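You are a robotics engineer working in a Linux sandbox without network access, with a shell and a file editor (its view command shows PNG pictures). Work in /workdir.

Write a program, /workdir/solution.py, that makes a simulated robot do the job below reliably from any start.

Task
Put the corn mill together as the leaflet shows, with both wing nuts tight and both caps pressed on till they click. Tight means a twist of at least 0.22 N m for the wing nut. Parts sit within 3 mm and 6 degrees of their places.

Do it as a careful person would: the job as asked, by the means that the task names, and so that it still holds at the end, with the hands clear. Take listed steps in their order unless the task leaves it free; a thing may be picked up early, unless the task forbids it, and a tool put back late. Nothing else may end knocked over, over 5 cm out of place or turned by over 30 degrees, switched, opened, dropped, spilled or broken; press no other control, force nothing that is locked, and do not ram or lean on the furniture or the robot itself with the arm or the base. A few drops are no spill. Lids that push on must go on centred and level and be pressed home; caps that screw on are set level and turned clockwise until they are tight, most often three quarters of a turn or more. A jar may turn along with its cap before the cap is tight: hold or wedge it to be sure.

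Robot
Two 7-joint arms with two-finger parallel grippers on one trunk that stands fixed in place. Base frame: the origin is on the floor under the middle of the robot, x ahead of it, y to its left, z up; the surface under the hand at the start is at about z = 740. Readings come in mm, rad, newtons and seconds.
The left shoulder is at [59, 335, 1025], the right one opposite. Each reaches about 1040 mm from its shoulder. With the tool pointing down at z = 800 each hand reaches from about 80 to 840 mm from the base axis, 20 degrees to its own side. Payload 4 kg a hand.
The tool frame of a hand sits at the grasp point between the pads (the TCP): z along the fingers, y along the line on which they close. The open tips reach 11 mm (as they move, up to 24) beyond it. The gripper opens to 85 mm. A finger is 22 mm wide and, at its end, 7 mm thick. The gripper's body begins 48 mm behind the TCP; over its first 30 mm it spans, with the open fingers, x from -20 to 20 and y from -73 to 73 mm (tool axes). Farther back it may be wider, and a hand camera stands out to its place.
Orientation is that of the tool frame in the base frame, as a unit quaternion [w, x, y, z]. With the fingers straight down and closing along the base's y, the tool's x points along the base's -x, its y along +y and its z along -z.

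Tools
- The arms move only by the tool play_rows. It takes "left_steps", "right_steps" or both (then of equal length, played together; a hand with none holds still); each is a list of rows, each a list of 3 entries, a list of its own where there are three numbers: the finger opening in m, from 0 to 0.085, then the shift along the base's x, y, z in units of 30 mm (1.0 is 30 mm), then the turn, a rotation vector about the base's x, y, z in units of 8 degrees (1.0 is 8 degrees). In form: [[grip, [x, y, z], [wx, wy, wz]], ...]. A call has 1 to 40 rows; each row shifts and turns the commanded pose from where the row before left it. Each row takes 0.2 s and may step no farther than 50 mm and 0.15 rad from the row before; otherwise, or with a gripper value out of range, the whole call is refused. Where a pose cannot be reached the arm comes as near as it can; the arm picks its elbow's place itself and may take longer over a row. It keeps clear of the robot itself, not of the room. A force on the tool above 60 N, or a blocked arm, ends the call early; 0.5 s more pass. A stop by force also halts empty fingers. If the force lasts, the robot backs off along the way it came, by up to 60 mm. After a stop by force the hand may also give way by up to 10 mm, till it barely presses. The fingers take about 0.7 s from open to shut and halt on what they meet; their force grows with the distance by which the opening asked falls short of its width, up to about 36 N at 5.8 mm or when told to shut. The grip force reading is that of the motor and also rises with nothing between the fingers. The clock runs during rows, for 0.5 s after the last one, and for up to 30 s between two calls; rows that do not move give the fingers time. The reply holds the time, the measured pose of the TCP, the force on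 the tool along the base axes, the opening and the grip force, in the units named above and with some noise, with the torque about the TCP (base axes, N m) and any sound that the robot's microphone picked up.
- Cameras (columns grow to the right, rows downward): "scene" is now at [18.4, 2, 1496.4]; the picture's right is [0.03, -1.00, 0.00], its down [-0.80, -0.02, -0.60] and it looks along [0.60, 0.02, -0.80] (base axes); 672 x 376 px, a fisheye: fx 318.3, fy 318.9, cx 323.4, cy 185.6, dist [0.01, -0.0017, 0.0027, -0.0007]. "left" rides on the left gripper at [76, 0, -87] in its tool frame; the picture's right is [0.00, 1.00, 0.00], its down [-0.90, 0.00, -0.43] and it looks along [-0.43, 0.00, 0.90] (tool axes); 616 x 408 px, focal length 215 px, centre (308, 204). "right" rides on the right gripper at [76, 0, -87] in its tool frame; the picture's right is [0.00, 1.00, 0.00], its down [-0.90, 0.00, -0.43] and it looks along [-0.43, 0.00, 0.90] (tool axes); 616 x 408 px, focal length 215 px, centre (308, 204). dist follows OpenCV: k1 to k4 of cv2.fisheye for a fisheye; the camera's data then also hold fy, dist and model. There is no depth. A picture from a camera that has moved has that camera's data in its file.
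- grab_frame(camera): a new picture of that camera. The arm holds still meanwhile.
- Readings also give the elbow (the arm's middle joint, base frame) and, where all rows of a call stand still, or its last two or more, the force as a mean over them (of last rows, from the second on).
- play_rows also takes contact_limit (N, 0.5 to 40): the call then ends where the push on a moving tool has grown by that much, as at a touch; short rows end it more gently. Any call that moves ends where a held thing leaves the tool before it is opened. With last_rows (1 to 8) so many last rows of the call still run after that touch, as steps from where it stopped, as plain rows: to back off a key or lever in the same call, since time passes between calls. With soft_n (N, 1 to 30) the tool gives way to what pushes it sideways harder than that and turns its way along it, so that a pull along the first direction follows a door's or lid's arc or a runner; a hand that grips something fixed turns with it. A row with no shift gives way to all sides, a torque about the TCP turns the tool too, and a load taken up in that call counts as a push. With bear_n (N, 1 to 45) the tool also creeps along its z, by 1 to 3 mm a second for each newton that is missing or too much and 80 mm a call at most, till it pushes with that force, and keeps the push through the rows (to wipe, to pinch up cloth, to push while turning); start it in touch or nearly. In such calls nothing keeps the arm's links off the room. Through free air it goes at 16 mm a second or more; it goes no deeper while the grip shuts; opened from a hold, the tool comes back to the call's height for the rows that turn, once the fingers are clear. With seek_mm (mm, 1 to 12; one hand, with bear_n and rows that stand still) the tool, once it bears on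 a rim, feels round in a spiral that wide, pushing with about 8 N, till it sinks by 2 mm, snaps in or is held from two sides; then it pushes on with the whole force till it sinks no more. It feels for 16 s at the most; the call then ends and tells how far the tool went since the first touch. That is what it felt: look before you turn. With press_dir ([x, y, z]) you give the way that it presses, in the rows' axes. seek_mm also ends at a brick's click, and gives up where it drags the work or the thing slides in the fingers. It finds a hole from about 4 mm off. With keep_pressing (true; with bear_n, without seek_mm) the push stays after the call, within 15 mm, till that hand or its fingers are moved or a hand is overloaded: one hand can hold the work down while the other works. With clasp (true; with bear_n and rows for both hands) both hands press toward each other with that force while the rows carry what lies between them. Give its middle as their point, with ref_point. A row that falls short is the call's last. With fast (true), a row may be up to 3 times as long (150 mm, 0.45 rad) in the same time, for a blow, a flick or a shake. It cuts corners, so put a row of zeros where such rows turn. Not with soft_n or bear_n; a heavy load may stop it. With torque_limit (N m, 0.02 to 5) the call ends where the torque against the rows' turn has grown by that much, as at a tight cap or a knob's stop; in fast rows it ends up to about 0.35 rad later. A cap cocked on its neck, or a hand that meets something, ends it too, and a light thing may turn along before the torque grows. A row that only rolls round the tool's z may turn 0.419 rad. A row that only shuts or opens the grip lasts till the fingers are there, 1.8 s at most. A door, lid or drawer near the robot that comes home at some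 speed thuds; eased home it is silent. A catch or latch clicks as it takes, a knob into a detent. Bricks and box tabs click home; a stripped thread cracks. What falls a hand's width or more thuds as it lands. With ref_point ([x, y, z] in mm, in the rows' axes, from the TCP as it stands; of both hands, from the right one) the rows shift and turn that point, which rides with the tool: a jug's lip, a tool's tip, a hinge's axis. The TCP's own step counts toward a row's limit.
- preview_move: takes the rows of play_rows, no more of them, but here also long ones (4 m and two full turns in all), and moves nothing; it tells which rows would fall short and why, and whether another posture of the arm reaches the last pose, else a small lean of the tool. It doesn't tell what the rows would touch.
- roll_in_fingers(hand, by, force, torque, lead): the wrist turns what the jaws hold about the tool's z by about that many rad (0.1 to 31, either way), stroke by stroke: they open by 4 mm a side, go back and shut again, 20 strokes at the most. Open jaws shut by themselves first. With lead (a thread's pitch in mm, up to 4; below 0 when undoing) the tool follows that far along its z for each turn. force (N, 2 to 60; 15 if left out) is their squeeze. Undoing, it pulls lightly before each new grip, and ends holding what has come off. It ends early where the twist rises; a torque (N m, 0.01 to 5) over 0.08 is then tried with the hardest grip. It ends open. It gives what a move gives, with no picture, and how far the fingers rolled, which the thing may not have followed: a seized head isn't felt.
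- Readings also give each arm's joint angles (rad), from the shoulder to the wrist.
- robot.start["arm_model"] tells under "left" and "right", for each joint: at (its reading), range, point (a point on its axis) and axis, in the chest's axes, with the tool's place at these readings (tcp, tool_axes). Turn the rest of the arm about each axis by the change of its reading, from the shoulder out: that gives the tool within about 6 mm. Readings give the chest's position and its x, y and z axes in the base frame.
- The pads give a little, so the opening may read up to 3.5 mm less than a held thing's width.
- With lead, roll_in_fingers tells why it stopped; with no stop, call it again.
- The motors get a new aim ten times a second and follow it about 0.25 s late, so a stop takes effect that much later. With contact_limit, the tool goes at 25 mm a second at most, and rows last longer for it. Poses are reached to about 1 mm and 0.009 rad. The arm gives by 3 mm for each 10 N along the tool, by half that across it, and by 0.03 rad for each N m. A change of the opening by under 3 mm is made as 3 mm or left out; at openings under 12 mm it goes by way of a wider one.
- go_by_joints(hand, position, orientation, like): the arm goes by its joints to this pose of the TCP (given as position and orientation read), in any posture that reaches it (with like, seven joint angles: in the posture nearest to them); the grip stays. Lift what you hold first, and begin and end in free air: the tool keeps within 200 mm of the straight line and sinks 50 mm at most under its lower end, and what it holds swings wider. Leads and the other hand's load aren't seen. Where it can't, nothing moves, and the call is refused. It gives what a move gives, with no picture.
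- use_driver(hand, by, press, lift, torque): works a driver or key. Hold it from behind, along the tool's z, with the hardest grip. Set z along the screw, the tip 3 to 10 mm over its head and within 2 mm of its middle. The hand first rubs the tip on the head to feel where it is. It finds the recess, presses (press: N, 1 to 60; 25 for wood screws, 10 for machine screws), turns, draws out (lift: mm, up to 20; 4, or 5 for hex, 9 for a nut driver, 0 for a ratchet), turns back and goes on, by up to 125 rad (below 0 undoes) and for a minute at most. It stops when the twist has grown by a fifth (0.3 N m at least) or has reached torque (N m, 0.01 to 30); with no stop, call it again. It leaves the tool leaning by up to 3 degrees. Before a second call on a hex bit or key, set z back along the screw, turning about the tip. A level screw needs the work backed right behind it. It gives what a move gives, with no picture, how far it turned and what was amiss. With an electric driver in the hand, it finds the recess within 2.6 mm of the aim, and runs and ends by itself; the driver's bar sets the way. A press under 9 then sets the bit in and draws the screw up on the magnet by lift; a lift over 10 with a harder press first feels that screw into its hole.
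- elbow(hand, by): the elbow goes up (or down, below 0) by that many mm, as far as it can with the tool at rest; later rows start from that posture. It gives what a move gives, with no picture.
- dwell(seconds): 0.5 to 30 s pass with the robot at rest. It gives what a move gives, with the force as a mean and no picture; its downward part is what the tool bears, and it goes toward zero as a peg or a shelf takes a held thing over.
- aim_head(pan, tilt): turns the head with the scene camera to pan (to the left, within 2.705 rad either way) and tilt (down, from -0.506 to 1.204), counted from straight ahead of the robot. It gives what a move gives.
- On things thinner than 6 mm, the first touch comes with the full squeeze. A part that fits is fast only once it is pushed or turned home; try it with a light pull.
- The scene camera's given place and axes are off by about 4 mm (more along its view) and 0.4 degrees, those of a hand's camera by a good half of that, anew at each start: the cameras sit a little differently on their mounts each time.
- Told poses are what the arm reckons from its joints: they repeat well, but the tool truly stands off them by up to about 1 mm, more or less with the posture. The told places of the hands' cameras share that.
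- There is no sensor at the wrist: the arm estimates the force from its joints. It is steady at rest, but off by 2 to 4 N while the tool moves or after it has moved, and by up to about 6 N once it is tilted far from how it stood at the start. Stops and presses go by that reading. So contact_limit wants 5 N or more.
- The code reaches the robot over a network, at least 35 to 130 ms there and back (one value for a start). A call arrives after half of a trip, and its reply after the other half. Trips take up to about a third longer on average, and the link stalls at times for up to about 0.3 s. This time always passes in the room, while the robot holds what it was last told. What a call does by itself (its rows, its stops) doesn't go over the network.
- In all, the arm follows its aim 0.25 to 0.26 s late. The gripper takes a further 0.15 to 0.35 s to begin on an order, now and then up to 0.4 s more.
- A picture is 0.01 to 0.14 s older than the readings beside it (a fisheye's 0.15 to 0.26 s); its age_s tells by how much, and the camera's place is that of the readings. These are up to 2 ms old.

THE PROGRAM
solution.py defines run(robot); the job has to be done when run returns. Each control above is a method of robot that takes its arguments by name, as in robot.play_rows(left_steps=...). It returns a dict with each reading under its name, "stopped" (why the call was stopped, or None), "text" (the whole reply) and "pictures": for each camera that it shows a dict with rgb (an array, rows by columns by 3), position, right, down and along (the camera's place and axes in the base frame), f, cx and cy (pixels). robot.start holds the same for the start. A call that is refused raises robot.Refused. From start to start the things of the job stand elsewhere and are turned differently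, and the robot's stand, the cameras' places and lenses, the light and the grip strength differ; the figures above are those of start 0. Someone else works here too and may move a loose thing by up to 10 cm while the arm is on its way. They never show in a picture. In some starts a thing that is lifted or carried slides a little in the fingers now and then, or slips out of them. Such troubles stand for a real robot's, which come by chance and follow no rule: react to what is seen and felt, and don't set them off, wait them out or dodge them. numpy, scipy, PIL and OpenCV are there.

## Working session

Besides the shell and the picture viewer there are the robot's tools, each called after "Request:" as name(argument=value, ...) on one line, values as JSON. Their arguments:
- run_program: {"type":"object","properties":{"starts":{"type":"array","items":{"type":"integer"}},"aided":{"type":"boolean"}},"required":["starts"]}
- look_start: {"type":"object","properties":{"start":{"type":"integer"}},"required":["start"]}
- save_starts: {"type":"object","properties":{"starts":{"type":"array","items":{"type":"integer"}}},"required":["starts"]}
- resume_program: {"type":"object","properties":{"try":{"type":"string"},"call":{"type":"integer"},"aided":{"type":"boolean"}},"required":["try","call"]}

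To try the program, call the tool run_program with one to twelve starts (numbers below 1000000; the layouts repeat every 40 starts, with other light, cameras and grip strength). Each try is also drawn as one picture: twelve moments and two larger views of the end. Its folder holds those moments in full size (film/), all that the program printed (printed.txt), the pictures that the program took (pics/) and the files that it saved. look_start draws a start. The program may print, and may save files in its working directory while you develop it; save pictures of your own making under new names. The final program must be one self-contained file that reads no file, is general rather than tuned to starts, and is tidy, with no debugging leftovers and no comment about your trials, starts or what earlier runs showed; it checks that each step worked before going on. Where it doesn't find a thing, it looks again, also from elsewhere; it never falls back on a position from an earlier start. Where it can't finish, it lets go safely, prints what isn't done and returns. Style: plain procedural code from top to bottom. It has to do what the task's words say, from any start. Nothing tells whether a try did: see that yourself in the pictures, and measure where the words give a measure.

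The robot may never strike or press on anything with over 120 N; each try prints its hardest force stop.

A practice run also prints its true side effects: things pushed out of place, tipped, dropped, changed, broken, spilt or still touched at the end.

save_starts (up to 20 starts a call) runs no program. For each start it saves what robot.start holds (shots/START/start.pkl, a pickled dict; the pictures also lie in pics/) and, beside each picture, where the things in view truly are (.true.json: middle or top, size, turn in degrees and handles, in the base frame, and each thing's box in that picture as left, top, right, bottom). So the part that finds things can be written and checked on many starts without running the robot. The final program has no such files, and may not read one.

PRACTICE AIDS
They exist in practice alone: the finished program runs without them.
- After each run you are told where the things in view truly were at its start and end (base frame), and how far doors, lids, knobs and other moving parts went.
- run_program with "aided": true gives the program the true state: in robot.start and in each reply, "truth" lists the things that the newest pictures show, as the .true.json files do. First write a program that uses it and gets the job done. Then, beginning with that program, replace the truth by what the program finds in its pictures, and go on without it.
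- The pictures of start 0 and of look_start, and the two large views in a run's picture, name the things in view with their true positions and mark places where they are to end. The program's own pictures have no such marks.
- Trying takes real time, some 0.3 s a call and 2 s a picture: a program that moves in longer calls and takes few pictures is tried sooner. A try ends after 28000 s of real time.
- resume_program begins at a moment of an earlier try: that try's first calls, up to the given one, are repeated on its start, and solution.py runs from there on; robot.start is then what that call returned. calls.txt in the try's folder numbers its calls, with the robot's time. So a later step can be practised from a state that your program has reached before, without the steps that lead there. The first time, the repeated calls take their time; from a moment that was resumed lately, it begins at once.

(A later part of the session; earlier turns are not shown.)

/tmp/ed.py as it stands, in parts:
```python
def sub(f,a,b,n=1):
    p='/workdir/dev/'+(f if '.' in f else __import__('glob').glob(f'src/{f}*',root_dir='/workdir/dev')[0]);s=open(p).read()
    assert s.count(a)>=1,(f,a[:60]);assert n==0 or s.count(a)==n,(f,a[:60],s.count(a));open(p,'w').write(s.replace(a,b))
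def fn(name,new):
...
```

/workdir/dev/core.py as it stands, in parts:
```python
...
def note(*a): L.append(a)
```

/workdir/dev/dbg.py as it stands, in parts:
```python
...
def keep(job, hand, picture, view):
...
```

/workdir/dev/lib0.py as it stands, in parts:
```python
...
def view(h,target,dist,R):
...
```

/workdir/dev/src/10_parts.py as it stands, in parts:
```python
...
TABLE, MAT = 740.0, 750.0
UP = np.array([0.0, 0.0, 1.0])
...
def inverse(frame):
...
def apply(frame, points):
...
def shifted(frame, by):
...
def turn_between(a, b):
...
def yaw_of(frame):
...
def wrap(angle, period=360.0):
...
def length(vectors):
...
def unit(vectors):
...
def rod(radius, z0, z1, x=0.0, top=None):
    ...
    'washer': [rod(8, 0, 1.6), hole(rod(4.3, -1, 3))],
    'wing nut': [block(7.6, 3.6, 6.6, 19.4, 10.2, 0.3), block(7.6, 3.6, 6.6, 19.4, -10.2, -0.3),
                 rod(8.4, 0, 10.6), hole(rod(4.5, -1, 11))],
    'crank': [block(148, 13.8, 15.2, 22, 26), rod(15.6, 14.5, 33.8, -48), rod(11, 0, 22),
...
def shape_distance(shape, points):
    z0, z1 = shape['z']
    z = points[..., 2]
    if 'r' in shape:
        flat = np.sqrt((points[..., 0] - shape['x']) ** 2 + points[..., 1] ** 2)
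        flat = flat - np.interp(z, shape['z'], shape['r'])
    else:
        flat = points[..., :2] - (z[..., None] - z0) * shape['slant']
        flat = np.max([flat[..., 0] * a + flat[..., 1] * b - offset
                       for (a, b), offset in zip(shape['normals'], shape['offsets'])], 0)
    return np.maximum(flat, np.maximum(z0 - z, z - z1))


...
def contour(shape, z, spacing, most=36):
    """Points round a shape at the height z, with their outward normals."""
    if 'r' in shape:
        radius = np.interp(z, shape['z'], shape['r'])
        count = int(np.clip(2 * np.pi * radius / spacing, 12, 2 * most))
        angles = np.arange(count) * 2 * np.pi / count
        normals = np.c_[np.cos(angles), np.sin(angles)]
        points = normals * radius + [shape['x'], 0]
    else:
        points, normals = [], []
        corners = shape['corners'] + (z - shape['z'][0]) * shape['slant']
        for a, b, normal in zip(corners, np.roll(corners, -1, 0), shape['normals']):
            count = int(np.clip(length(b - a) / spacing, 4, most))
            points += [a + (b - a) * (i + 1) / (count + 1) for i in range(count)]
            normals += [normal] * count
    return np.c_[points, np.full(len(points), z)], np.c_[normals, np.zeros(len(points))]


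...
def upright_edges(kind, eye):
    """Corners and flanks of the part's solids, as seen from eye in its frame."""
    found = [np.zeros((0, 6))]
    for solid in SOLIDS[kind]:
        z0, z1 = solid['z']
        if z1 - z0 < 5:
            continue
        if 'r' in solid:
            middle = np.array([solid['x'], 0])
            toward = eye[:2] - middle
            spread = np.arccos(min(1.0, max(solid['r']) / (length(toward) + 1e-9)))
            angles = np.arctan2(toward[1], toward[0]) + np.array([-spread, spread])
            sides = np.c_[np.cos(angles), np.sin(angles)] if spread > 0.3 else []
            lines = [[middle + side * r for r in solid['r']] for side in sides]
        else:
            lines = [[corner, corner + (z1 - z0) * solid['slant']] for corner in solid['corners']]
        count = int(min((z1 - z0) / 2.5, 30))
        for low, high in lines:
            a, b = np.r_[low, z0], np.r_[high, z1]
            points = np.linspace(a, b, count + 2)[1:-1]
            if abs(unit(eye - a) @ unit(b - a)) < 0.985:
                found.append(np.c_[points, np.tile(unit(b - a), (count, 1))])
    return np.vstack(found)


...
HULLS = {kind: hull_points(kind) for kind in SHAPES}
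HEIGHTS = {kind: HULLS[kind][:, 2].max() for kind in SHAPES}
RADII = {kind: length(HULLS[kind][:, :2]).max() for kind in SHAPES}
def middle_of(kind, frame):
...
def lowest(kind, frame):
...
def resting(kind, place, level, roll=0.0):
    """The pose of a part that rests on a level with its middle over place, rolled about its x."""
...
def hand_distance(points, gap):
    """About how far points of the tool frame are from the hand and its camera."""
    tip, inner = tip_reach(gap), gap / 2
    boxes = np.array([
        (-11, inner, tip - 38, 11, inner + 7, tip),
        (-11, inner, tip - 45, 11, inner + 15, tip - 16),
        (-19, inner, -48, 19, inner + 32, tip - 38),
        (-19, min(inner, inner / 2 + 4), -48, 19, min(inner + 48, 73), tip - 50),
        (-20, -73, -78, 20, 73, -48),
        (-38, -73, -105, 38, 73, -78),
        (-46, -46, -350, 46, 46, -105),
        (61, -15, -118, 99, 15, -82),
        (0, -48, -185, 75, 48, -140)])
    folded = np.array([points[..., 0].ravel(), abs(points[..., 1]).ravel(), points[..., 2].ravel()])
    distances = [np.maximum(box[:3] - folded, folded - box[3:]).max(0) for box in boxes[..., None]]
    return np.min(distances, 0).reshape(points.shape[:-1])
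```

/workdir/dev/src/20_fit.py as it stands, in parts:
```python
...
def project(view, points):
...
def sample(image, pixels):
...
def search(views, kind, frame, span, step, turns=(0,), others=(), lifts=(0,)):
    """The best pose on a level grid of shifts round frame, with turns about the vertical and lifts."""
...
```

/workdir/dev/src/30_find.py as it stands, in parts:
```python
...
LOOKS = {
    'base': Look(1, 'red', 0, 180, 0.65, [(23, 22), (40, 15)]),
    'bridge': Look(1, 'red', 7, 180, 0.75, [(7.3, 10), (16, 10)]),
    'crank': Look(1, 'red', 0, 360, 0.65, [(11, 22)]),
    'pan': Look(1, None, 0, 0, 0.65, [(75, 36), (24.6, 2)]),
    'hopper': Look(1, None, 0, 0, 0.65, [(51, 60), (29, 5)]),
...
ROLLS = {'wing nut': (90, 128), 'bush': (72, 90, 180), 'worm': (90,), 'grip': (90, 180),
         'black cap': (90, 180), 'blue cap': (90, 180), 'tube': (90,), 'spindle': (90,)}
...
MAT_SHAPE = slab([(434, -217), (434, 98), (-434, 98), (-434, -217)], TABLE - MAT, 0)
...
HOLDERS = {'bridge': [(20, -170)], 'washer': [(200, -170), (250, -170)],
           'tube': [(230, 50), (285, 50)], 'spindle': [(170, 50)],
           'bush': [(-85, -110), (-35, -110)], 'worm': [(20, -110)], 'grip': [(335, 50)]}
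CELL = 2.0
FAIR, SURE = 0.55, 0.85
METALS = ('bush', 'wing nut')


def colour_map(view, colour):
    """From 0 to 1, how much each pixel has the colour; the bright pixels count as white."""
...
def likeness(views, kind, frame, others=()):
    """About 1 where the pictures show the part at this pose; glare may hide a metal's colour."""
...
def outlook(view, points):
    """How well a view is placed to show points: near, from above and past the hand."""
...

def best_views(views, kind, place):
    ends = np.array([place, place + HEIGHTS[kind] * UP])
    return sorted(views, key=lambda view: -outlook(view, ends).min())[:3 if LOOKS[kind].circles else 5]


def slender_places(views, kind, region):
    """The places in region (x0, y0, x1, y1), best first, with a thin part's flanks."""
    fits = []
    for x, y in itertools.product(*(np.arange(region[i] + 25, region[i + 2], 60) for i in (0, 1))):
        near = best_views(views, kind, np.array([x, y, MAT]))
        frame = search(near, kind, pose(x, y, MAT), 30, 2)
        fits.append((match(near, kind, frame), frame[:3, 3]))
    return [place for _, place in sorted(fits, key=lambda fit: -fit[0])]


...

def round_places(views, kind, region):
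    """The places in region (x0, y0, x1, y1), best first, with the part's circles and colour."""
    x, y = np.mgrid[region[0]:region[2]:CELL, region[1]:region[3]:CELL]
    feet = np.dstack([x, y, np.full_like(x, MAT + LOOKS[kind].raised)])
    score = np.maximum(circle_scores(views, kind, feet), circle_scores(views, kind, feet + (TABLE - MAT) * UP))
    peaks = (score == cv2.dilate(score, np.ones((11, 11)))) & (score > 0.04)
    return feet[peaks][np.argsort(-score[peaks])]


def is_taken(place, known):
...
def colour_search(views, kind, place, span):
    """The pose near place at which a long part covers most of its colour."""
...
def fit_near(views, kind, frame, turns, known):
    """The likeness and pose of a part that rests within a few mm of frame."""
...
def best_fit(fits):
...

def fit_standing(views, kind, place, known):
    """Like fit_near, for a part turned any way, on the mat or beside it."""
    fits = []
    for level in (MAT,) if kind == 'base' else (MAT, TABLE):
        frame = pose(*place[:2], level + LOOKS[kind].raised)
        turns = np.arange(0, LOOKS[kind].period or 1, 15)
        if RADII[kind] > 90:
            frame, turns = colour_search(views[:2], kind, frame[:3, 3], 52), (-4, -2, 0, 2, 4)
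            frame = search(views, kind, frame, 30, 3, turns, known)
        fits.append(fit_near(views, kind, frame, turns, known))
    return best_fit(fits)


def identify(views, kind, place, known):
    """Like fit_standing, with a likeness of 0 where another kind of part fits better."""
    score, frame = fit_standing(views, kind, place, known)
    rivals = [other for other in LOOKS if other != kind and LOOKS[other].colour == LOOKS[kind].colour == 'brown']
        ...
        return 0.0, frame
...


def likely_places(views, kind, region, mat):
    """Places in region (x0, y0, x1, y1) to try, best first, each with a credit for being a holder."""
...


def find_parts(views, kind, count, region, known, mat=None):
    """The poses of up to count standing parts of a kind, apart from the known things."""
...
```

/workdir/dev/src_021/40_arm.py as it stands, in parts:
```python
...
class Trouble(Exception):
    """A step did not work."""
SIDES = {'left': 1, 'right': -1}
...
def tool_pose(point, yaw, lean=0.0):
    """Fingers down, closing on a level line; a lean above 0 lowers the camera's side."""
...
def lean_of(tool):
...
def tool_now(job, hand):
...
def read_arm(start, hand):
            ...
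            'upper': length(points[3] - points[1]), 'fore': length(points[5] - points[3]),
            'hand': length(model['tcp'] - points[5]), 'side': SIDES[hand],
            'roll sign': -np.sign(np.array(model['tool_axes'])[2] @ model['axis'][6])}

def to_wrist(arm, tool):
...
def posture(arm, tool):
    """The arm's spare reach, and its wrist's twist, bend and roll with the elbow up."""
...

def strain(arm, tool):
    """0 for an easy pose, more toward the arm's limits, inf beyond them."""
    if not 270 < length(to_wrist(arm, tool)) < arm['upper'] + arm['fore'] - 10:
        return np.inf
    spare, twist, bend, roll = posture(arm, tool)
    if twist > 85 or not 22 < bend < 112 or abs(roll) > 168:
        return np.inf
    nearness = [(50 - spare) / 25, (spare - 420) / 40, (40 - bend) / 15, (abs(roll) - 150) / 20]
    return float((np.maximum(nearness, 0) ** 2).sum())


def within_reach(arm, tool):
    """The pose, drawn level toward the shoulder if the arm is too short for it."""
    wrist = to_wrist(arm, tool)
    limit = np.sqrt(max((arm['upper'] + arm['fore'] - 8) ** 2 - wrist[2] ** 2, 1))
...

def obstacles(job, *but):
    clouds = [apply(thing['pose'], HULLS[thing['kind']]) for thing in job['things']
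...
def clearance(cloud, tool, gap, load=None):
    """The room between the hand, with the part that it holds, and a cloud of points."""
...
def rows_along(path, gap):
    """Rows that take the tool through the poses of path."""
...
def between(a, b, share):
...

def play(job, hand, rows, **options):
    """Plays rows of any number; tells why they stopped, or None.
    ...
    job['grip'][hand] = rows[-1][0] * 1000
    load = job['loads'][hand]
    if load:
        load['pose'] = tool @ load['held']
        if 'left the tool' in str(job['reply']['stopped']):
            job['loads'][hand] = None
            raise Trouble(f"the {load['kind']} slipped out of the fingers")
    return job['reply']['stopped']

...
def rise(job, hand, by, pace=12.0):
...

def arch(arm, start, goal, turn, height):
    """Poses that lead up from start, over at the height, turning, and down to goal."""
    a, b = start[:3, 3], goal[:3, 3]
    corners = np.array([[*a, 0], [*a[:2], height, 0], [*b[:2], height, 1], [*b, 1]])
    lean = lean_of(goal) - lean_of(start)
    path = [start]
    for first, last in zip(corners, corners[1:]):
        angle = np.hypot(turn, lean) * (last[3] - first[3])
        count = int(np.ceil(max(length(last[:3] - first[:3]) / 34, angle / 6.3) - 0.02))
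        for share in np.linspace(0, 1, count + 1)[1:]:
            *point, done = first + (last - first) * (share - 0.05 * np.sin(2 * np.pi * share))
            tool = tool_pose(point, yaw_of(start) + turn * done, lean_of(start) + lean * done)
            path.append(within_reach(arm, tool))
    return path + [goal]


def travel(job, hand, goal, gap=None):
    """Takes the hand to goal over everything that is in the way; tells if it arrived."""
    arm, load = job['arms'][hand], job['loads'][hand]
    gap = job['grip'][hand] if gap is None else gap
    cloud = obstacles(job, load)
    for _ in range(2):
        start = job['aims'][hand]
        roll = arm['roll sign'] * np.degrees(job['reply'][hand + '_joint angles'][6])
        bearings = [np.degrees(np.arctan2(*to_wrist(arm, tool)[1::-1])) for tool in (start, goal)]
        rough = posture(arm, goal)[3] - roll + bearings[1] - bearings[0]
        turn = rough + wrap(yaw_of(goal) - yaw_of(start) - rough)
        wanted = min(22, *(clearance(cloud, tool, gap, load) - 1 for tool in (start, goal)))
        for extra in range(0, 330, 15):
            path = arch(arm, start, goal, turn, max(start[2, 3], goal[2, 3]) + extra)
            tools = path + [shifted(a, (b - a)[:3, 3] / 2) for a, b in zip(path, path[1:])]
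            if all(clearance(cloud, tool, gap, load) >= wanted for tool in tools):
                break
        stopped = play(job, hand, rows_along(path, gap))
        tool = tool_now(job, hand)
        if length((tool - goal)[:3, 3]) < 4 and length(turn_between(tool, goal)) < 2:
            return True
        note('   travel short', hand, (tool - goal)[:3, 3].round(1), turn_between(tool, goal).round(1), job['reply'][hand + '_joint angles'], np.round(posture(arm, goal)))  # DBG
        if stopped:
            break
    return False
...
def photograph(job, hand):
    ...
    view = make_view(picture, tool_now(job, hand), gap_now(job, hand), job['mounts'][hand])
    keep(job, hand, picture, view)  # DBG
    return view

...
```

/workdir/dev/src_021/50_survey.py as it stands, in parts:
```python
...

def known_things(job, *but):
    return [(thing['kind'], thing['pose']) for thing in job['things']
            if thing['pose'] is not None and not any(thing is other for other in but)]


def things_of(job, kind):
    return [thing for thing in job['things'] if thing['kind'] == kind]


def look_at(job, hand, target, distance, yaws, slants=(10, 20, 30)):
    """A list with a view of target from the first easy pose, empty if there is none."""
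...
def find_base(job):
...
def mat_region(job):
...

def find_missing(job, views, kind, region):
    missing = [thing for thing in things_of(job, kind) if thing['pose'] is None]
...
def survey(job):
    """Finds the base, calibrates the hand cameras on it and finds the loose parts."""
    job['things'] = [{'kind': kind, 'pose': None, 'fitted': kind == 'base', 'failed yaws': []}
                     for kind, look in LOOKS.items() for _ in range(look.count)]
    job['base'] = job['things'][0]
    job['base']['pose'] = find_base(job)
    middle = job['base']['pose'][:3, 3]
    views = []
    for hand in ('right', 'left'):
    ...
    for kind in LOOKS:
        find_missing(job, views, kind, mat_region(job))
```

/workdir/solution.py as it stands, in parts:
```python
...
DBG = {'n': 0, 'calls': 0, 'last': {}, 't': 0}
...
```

View /tmp/m.png

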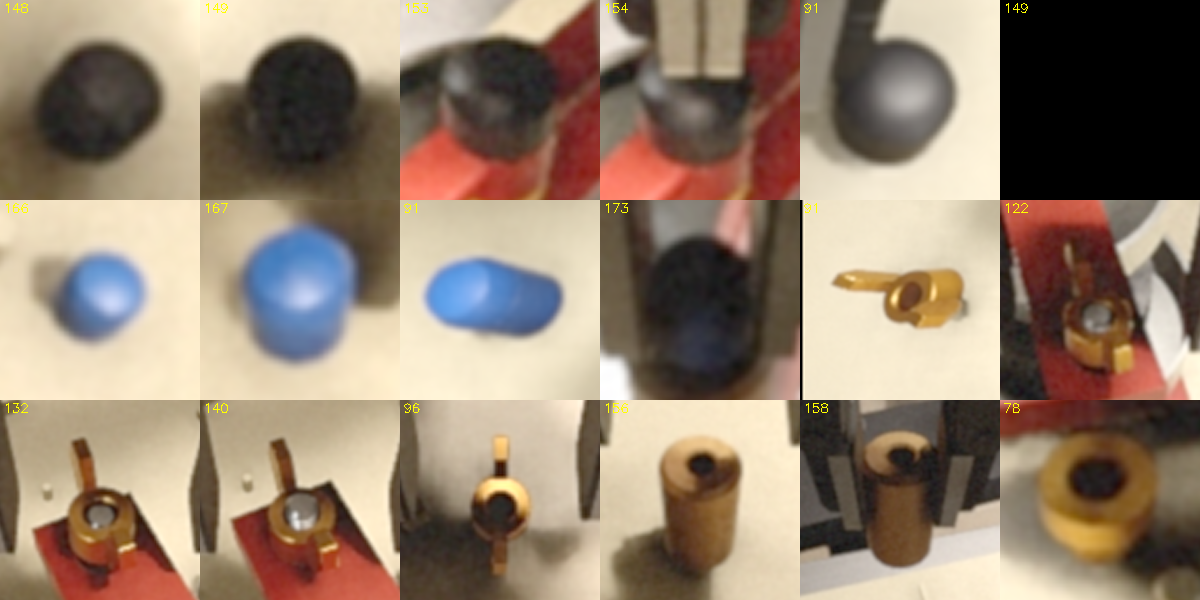

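```bash
cd /workdir/dev; cat > /tmp/e2.py <<'E'
import sys;sys.path.insert(0,'/workdir/dev')
from ed import *
# ---- 10: slabs that taper
fn('slab','''
def slab(corners, z0, z1, top=None):
    corners = np.array([corners, top or corners], float)
    normals = unit(np.roll(corners[0], -1, 0) - corners[0]) @ [[0, -1], [1, 0]]
    return {'corners': corners, 'normals': normals, 'offsets': (normals * corners).sum(2).T, 'z': (z0, z1)}
''')
fn('block','''
def oblong(long, wide, x=0.0):
    a, b = long / 2, wide / 2
    return [(x + a, -b), (x + a, b), (x - a, b), (x - a, -b)]


def block(long, wide, z0, z1, x=0.0):
    return slab(oblong(long, wide, x), z0, z1)


def wing(side):
    root, belly, tip = (oblong(long, 3.8, side * x) for long, x in ((4, 6.5), (9.5, 14), (4.5, 14.7)))
    return [slab(root, 3, 14.5, belly), slab(belly, 14.5, 19.8, tip)]
''')
sub('10',"""[block(7.6, 3.6, 6.6, 19.4, 10.2, 0.3), block(7.6, 3.6, 6.6, 19.4, -10.2, -0.3),
                 rod(8.4""","[*wing(1), *wing(-1), rod(8.4")
sub('10',"""        flat = points[..., :2] - (z[..., None] - z0) * shape['slant']
        flat = np.max([flat[..., 0] * a + flat[..., 1] * b - offset
                       for (a, b), offset in zip(shape['normals'], shape['offsets'])], 0)
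""","""        share = np.clip((z - z0) / (z1 - z0), 0, 1)
        flat = np.max([points[..., 0] * a + points[..., 1] * b - low - (high - low) * share
                       for (a, b), (low, high) in zip(shape['normals'], shape['offsets'])], 0)
""")
sub('10',"""        corners = shape['corners'] + (z - shape['z'][0]) * shape['slant']
""","""        low, high = shape['corners']
        corners = low + (high - low) * np.interp(z, shape['z'], (0, 1))
""")
sub('10',"lines = [[corner, corner + (z1 - z0) * solid['slant']] for corner in solid['corners']]","lines = zip(*solid['corners'])")
# ---- 30
fn('best_views','''
def best_views(views, kind, place, roll=0):
    ends = np.array([place, place + (10 if roll else HEIGHTS[kind]) * UP])
    return sorted(views, key=lambda view: -outlook(view, ends).min())[:3 if LOOKS[kind].circles else 5]
''')
fn('slender_places','''
def slender_places(views, kind, region, roll):
    """The places in region (x0, y0, x1, y1), best first, with a thin part's flanks."""
    fits = []
    for place in itertools.product(*(np.arange(region[i] + 25, region[i + 2], 60) for i in (0, 1)), [MAT]):
        near = best_views(views, kind, np.array(place), roll)
        frame = resting(kind, place, MAT, roll)
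        frame = search(near, kind, frame, 30, 3, range(0, 180, 4)) if roll else search(near, kind, frame, 30, 2)
        fits.append((likeness(near, kind, frame), np.r_[middle_of(kind, frame)[:2], MAT]))
    return [place for _, place in sorted(fits, key=lambda fit: -fit[0])]
''')
fn('round_places','''
def colour_scores(views, kind, feet):
    """For a grid of places, how much the pictures show the part's colour just over them."""
    plane = feet + 8 * UP
    weights = [outlook(view, plane) for view in views]
    shares = [sample(colour_map(view, LOOKS[kind].colour), project(view, plane)) for view in views]
    return cv2.GaussianBlur(np.sum(np.multiply(weights, shares), 0) / (sum(weights) + 0.03), (0, 0), 3)


def peak_places(views, kind, region, scores):
    """The places in region (x0, y0, x1, y1), best first, that get the highest scores."""
    x, y = np.mgrid[region[0]:region[2]:CELL, region[1]:region[3]:CELL]
    feet = np.dstack([x, y, np.full_like(x, MAT + LOOKS[kind].raised)])
    score = np.maximum(scores(views, kind, feet), scores(views, kind, feet + (TABLE - MAT) * UP))
    peaks = (score == cv2.dilate(score, np.ones((11, 11)))) & (score > 0.04)
    return feet[peaks][np.argsort(-score[peaks])]
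''')
fn('fit_standing','''
def levels_of(kind):
    return {MAT} if kind == 'base' else {MAT + LOOKS[kind].raised, MAT, TABLE}


def fit_resting(views, kind, place, known, rolls=(0,)):
    """Like fit_near, for a part turned any way, on the mat or beside it."""
    fits = []
    for level, roll in itertools.product(levels_of(kind), rolls):
        frame = resting(kind, place, level, roll)
        turns = range(0, 360 if roll % 180 else LOOKS[kind].period or 1, 4 if roll and kind in SLENDER else 15)
        if RADII[kind] > 90:
            frame, turns = colour_search(views[:2], kind, frame[:3, 3], 52), (-4, -2, 0, 2, 4)
            frame = search(views, kind, frame, 30, 3, turns, known)
        fits.append(fit_near(views, kind, frame, turns, known))
    return best_fit(fits)
''')
sub('30',"METALS = ('bush', 'wing nut')\n","METALS = ('bush', 'wing nut')\nSLENDER = ('spindle', 'tube')\n")
fn('identify','''
def identify(views, kind, place, known, rolls):
    """Like fit_resting, with a likeness of 0 where another kind of part fits better."""
    views = best_views(views, kind, place, rolls[0])
    score, frame = fit_resting(views, kind, place, known, rolls)
    rivals = [other for other in LOOKS if other != kind and LOOKS[other].colour == LOOKS[kind].colour == 'brown']
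    if score > FAIR and any(fit_resting(views, other, place, known)[0] > score for other in rivals):
        return 0.0, frame
    return score, frame
''')
fn('likely_places','''
def likely_places(views, kind, region, mat, roll):
    """Places in region (x0, y0, x1, y1) to try, best first, each with a credit for how usual it is."""
    if mat is not None and not roll:
        for holder in HOLDERS.get(kind, []):
            x, y, z = apply(mat, [*holder, 0])
            if region[0] < x < region[2] and region[1] < y < region[3]:
                yield np.array([x, y, z]), 0.2
    if kind in SLENDER and (roll or not LOOKS[kind].circles):
        places = slender_places(views, kind, region, roll)
    else:
        places = peak_places(views, kind, region, colour_scores if roll else circle_scores)
    for place in places:
        if mat is None or apply(inverse(mat), place)[1] > MAT_SHAPE['corners'][..., 1].min() - 40:
            yield place, -0.1 if roll else 0.0


def distinct_fits(kind, fits, count):
    """The best count of the fits that are not in each other's way."""
    chosen = []
    for score, frame in sorted(fits, key=lambda fit: -fit[0]):
        if not is_taken(middle_of(kind, frame), [(kind, other) for _, other in chosen]):
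            chosen.append((score, frame))
    return chosen[:count]
''')
fn('find_parts','''
def find_parts(views, kind, count, region, known, mat=None, fallen=()):
    """The poses of up to count parts of a kind, standing or at the fallen rolls, apart from known things."""
    fits = []
    for rolls in filter(None, [(0,), fallen]):
        places = (likely for likely in likely_places(views, kind, region, mat, rolls[0])
                  if not is_taken(likely[0], known))
        for place, credit in itertools.islice(places, count + (3 if rolls[0] else 7)):
            score, frame = identify(views, kind, place, known, rolls)
            note('   try', kind, place[:2], round(score, 2), frame)  # DBG
            if score > FAIR and not is_taken(middle_of(kind, frame), known):
                fits = distinct_fits(kind, [*fits, (score + credit, frame)], count)
            if len(fits) == count and fits[-1][0] > SURE:
                return [frame for _, frame in fits]
    return [frame for _, frame in fits]
''')
sub('50','fit_standing','fit_resting')
# ---- 40
fn('strain','''
def strain(arm, tool):
    """0 for an easy pose, more toward the arm's limits and the resting arm, inf beyond them."""
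    wrist = to_wrist(arm, tool)
    if not 270 < length(wrist) < arm['upper'] + arm['fore'] - 10:
        return np.inf
    spare, twist, bend, roll = posture(arm, tool)
    apart = length((arm['neighbour'] - arm['shoulder'] - wrist)[:, :2]).min(initial=300)
    if twist > 85 or not 22 < bend < 110 or abs(roll) > 168 or apart < 200:
        return np.inf
    nearness = [(50 - spare) / 25, (spare - 420) / 40, (40 - bend) / 15, (bend - 100) / 10,
                (abs(roll) - 150) / 20, (280 - apart) / 50]
    return float((np.maximum(nearness, 0) ** 2).sum())
''')
sub('40',"""'side': SIDES[hand],
""","""'side': SIDES[hand], 'neighbour': np.zeros((0, 3)),
""")
fn('within_reach','''
def is_too_far(arm, tool):
    return length(to_wrist(arm, tool)) > arm['upper'] + arm['fore'] - 8 or posture(arm, tool)[2] > 112


def within_reach(arm, tool):
    """The pose, drawn level toward the shoulder if the arm is too short or the wrist too bent for it."""
    if not is_too_far(arm, tool):
        return tool
    inward, drawn = -unit(to_wrist(arm, tool) * [1, 1, 0]), 256
    for less in (128, 64, 32, 16, 8, 4, 2):
        if not is_too_far(arm, shifted(tool, (drawn - less) * inward)):
            drawn -= less
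    return shifted(tool, drawn * inward)
''')
sub('40',"""            job['loads'][hand] = None
            raise Trouble(f"the {load['kind']} slipped out of the fingers")
""","""            lose_load(job, hand)
""")
sub('40','''def play(job, hand''','''def lose_load(job, hand):
    """Takes note that the held part has fallen, somewhere under the hand."""
    thing, job['loads'][hand] = job['loads'][hand], None
    thing['pose'], thing['last place'] = None, thing['pose'][:3, 3]
    rise(job, hand, 50)
    raise Trouble(f"the {thing['kind']} slipped out of the fingers")


def play(job, hand''')
fn('arch','''
def arch(arm, start, goal, turn, height):
    """Three lists of poses: up from start to the height, over with the turn, and down to goal."""
    a, b = start[:3, 3], goal[:3, 3]
    corners = np.array([[*a, 0], [*a[:2], max(a[2], height), 0], [*b[:2], max(b[2], height), 1], [*b, 1]])
    lean, upright = lean_of(goal) - lean_of(start), min(abs(turn) / 90, 1)
    legs = []
    for first, last in zip(corners, corners[1:]):
        angle = np.hypot(turn, lean) * (last[3] - first[3])
        count = int(np.ceil(max(length(last[:3] - first[:3]) / 34, angle / 6.3) - 0.02))
        legs.append([])
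        for share in np.linspace(0, 1, count + 1)[1:]:
            *point, done = first + (last - first) * (share - 0.05 * np.sin(2 * np.pi * share))
            leaning = (lean_of(start) + lean * done) * (1 - upright * np.sin(np.pi * done))
            legs[-1].append(within_reach(arm, tool_pose(point, yaw_of(start) + turn * done, leaning)))
    return legs


def free_path(job, hand, goal, gap):
    """The lowest path to goal that keeps well clear of all things; failing that, the clearest."""
    arm, load, start = job['arms'][hand], job['loads'][hand], job['aims'][hand]
    roll = arm['roll sign'] * np.degrees(job['reply'][hand + '_joint angles'][6])
    bearings = [np.degrees(np.arctan2(*to_wrist(arm, tool)[1::-1])) for tool in (start, goal)]
    rough = posture(arm, goal)[3] - roll + bearings[1] - bearings[0]
    turn = rough + wrap(yaw_of(goal) - yaw_of(start) - rough)
    least = min(start[2, 3], goal[2, 3])
    if length((goal - start)[:2, 3]) > 160:
        hang = max(tool[2, 3] - lowest(load['kind'], tool @ load['held']) for tool in (start, goal)) if load else 25
        least = max(least, MAT + 90 + hang)
    cloud, best = obstacles(job), (-np.inf, None)
    at_ends = [clearance(cloud, tool, gap, load) for tool in (start, goal)]
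    for height in np.arange(least, max(least + 1, 1140), 15):
        up, over, down = arch(arm, start, goal, turn, height)
        path = [start, *up, *over, *down, goal]
        over = [path[len(up)], *over]
        over += [between(a, b, 0.5) for a, b in zip(over, over[1:])]
        wanted = ((up, min(at_ends[0], 8) - 3), (over, 18), (down, min(at_ends[1], 8) - 3))
        spare = min(clearance(cloud, tool, gap, load) - room for leg, room in wanted for tool in leg)
        if spare >= 0:
            return path
        if spare > best[0] + 1:
            best = (spare, path)
    note('   tight path', best[0], at_ends, max(tool[2, 3] for tool in best[1]))  # DBG
    return best[1]
''')
fn('travel','''
def travel(job, hand, goal, gap=None):
    """Takes the hand to goal over everything that is in the way; tells if it arrived."""
    gap = job['grip'][hand] if gap is None else gap
    for _ in range(3):
        play(job, hand, rows_along(free_path(job, hand, goal, gap), gap))
        tool = tool_now(job, hand)
        if length((tool - goal)[:3, 3]) < 4 and length(turn_between(tool, goal)) < 2:
            return True
        note('   travel short', hand, (tool - goal)[:3, 3].round(1), turn_between(tool, goal).round(1), job['reply'][hand + '_joint angles'], np.round(posture(job['arms'][hand], tool)), np.round(posture(job['arms'][hand], goal)))  # DBG
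        if 'out of reach' not in job['reply']['text']:
            break
        job['reply'] = job['robot'].elbow(hand=hand, by=60)
    return False
''')
fn('park','''
def choose_rests(job):
    """Gives each hand a place to rest, high up beyond its end of the mat, that the other keeps away from."""
    for hand, other in itertools.permutations(SIDES):
        shoulder, side = job['arms'][hand]['shoulder'], SIDES[hand]
        y = side * max(side * job['base']['pose'][1, 3] + 500, 520)
        x = shoulder[0] + np.sqrt(max(380 ** 2 - (y - shoulder[1]) ** 2, 200 ** 2))
        job['arms'][hand]['rest'] = tool_pose((x, y, 1100), 150 * side)
        job['arms'][other]['neighbour'] = np.linspace(shoulder, (x, y, 1100), 8)


def park(job, hand):
    travel(job, hand, job['arms'][hand]['rest'])
''')
fn('obstacles','''
def known_things(job, *but):
    """The kinds and poses of the things that have been found, without those in the hands."""
    return [(thing['kind'], thing['pose']) for thing in job['things']
            if thing['pose'] is not None and not any(thing is other for other in (*but, *job['loads'].values()))]


def obstacles(job, *but):
    return np.vstack([np.zeros((0, 3)), *(apply(frame, HULLS[kind]) for kind, frame in known_things(job, *but))])
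''')
sub('50','''def known_things(job, *but):
    return [(thing['kind'], thing['pose']) for thing in job['things']
            if thing['pose'] is not None and not any(thing is other for other in but)]


''','')
sub('40',"""    keep(job, hand, picture, view)  # DBG
""","""    load = job['loads'][hand]
    if load:
        view['load'] = [(load['kind'], view['tool'] @ load['held'])]
    keep(job, hand, picture, view)  # DBG
""")
sub('10',"        (-46, -46, -350, 46, 46, -105),\n","        (-46, -46, -250, 46, 46, -105),\n        (-65, -65, -380, 65, 65, -250),\n")
# ---- 50
sub('50',"    job['base']['pose'] = find_base(job)\n","    job['base']['pose'] = find_base(job)\n    choose_rests(job)\n")
fn('find_missing','''
def find_missing(job, views, kind, region, fallen=()):
    missing = [thing for thing in things_of(job, kind) if thing['pose'] is None]
    if missing and views:
        frames = find_parts(views, kind, len(missing), region, known_things(job), job['mat'], fallen)
        for thing, frame in zip(missing, frames):
            thing['pose'] = frame
            note('found', kind, frame)  # DBG
''')
sub('50',"        find_missing(job, views, kind, mat_region(job))","        find_missing(job, views, kind, mat_region(job), () if kind in SLENDER else ROLLS.get(kind))")
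sub('50',"""[{'kind': kind, 'pose': None, 'fitted': kind == 'base', 'failed yaws': []}
""","""[{'kind': kind, 'pose': None, 'fitted': kind == 'base',
                      'last place': None, 'confirmed': False, 'failed yaws': []}
""")
E
python3 /tmp/e2.py; grep -h -o "hand out of reach.*" ../runs/021_start*/log.txt | sed -E 's/[0-9]+/N/g' | cut -c1-260 | sort | uniq -c | sort -rn | head -8; for s in 0 2 3 4 5 7 8 9 13; do grep "measured base" ../runs/021_start$s/log.txt | awk '{print $NF}' | sort -n | head -3 | tr '\n' ' '; done
```

```text
     33 hand out of reach, approached as far as the arm can: row N (row N: the arm would meet the other arm; short by N.N mm and N.N rad)
     25 hand out of reach, approached as far as the arm can: row N (row N: joint N at its end (N is at the shoulder); short by N.N mm and N.N rad)
0.38 0.51 0.52 0.31 0.44 0.53 0.45 0.45 0.48 0.27 0.3 0.31 0.42 0.46 0.46 0.34 0.37 0.4 0.13 0.35 0.42 0.67 0.69 0.7 0.32 0.39 0.41 
```

```bash
cd /workdir/dev; ls -la . src; wc -l src/*; cat ed.py; cat build.py
```

```text
.:
total 140
drwxr-xr-x 4 agent agent 4096 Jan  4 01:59 .
drwxr-xr-x 7 agent agent 4096 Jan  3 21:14 ..
-rw-r--r-- 1 agent agent 3458 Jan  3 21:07 ba.py
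-rw-r--r-- 1 agent agent 1170 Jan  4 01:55 bias.py
-rw-r--r-- 1 agent agent  914 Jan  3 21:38 build.py
-rw-r--r-- 1 agent agent 2608 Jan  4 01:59 core.py
-rw-r--r-- 1 agent agent 2490 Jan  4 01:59 dbg.py
-rw-r--r-- 1 agent agent 4987 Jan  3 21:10 dims.py
-rw-r--r-- 1 agent agent  620 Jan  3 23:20 ed.py
-rw-r--r-- 1 agent agent 1134 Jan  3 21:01 kin.py
-rwxr-xr-x 1 agent agent  470 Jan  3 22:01 lg
-rw-r--r-- 1 agent agent 2823 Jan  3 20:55 lib0.py
-rw-r--r-- 1 agent agent 1950 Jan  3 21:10 meas.py
-rw-r--r-- 1 agent agent  687 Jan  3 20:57 mont.py
-rw-r--r-- 1 agent agent  956 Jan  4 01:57 slid.py
drwxr-xr-x 2 agent agent 4096 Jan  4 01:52 src
drwxr-xr-x 2 agent agent 4096 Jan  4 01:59 src_021
-rwxr-xr-x 1 agent agent  160 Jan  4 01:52 st
-rw-r--r-- 1 agent agent  976 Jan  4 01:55 stats.py
-rw-r--r-- 1 agent agent  347 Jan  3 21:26 t1.py
-rw-r--r-- 1 agent agent  745 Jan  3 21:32 t2.py
-rw-r--r-- 1 agent agent 1162 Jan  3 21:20 t3.py
-rw-r--r-- 1 agent agent 1660 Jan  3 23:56 t4.py
-rw-r--r-- 1 agent agent 1527 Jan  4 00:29 t5.py
-rw-r--r-- 1 agent agent 1838 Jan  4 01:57 t6.py
-rw-r--r-- 1 agent agent  785 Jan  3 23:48 t_main.py
-rw-r--r-- 1 agent agent 1101 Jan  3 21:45 t_small.py
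-rw-r--r-- 1 agent agent 1430 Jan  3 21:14 t_survey.py
-rw-r--r-- 1 agent agent  366 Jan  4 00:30 t_x.py
-rw-r--r-- 1 agent agent 3344 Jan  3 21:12 things1.pkl
-rw-r--r-- 1 agent agent  554 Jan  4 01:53 tr.py
-rw-r--r-- 1 agent agent  771 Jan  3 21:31 tune.py
-rw-r--r-- 1 agent agent 1252 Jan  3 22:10 vw.py
-rw-r--r-- 1 agent agent  502 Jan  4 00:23 zc.py

src:
total 108
drwxr-xr-x 2 agent agent  4096 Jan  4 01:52 .
drwxr-xr-x 4 agent agent  4096 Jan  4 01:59 ..
-rw-r--r-- 1 agent agent 10755 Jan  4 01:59 10_parts.py
-rw-r--r-- 1 agent agent 11357 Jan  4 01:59 20_fit.py
-rw-r--r-- 1 agent agent 12911 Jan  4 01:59 30_find.py
-rw-r--r-- 1 agent agent 12748 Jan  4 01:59 40_arm.py
-rw-r--r-- 1 agent agent  4399 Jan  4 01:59 50_survey.py
-rw-r--r-- 1 agent agent 10684 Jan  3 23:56 60_pick.py
-rw-r--r-- 1 agent agent 10225 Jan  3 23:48 70_fit_on.py
-rw-r--r-- 1 agent agent  5657 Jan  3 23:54 80_fasten.py
-rw-r--r-- 1 agent agent  1966 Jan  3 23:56 90_job.py
  279 src/10_parts.py
  226 src/20_fit.py
  253 src/30_find.py
  293 src/40_arm.py
   97 src/50_survey.py
  221 src/60_pick.py
  211 src/70_fit_on.py
  134 src/80_fasten.py
   57 src/90_job.py
 1771 total
def sub(f,a,b,n=1):
    p='/workdir/dev/'+(f if '.' in f else __import__('glob').glob(f'src/{f}*',root_dir='/workdir/dev')[0]);s=open(p).read()
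    assert s.count(a)>=1,(f,a[:60]);assert n==0 or s.count(a)==n,(f,a[:60],s.count(a));open(p,'w').write(s.replace(a,b))
def fn(name,new):
    import glob,re
    for p in glob.glob('/workdir/dev/src/*.py'):
        s=open(p).read();m=re.search(r'^def %s\(.*?(?=^\n\n\S|\Z)'%name,s,re.S|re.M)
        if m:
            new=new.strip('\n')
            open(p,'w').write(s[:m.start()]+new+'\n'+s[m.end():] if new else s[:m.start()-2]+s[m.end():]);return
    raise KeyError(name)
# build.py final | build.py [last=N] [from=RUN:TAG] [extra.py ...]
import sys,glob,base64,pickle
src=''.join(open(f).read() for f in sorted(glob.glob('/workdir/dev/src/*.py')))
opt=dict(a.split('=') for a in sys.argv[1:] if '=' in a);extra=[a for a in sys.argv[1:] if a.endswith('.py')] or ['/workdir/dev/t_main.py']
if sys.argv[1:]==['final']:
    src=''.join(l for l in src.splitlines(True) if not l.rstrip().endswith('# DBG'))
else:
    state=None
    if 'from' in opt:
        r,t=opt['from'].split(':');d=glob.glob(f'/workdir/runs/{r}')[0];raw=open(f'{d}/ck{t}.pkl','rb').read();state=base64.b64encode(raw);print('resume',d.split('/')[-1],'call',pickle.loads(raw)[2])
    src+=open('/workdir/dev/dbg.py').read()+f'\n\nSTATE={state!r}\nLAST={opt.get("last",99)}\n'+''.join('\n\n'+open(f).read() for f in extra)
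compile(src,'s','exec');open('/workdir/solution.py','w').write(src);print(src.count('\n'),'lines')
```

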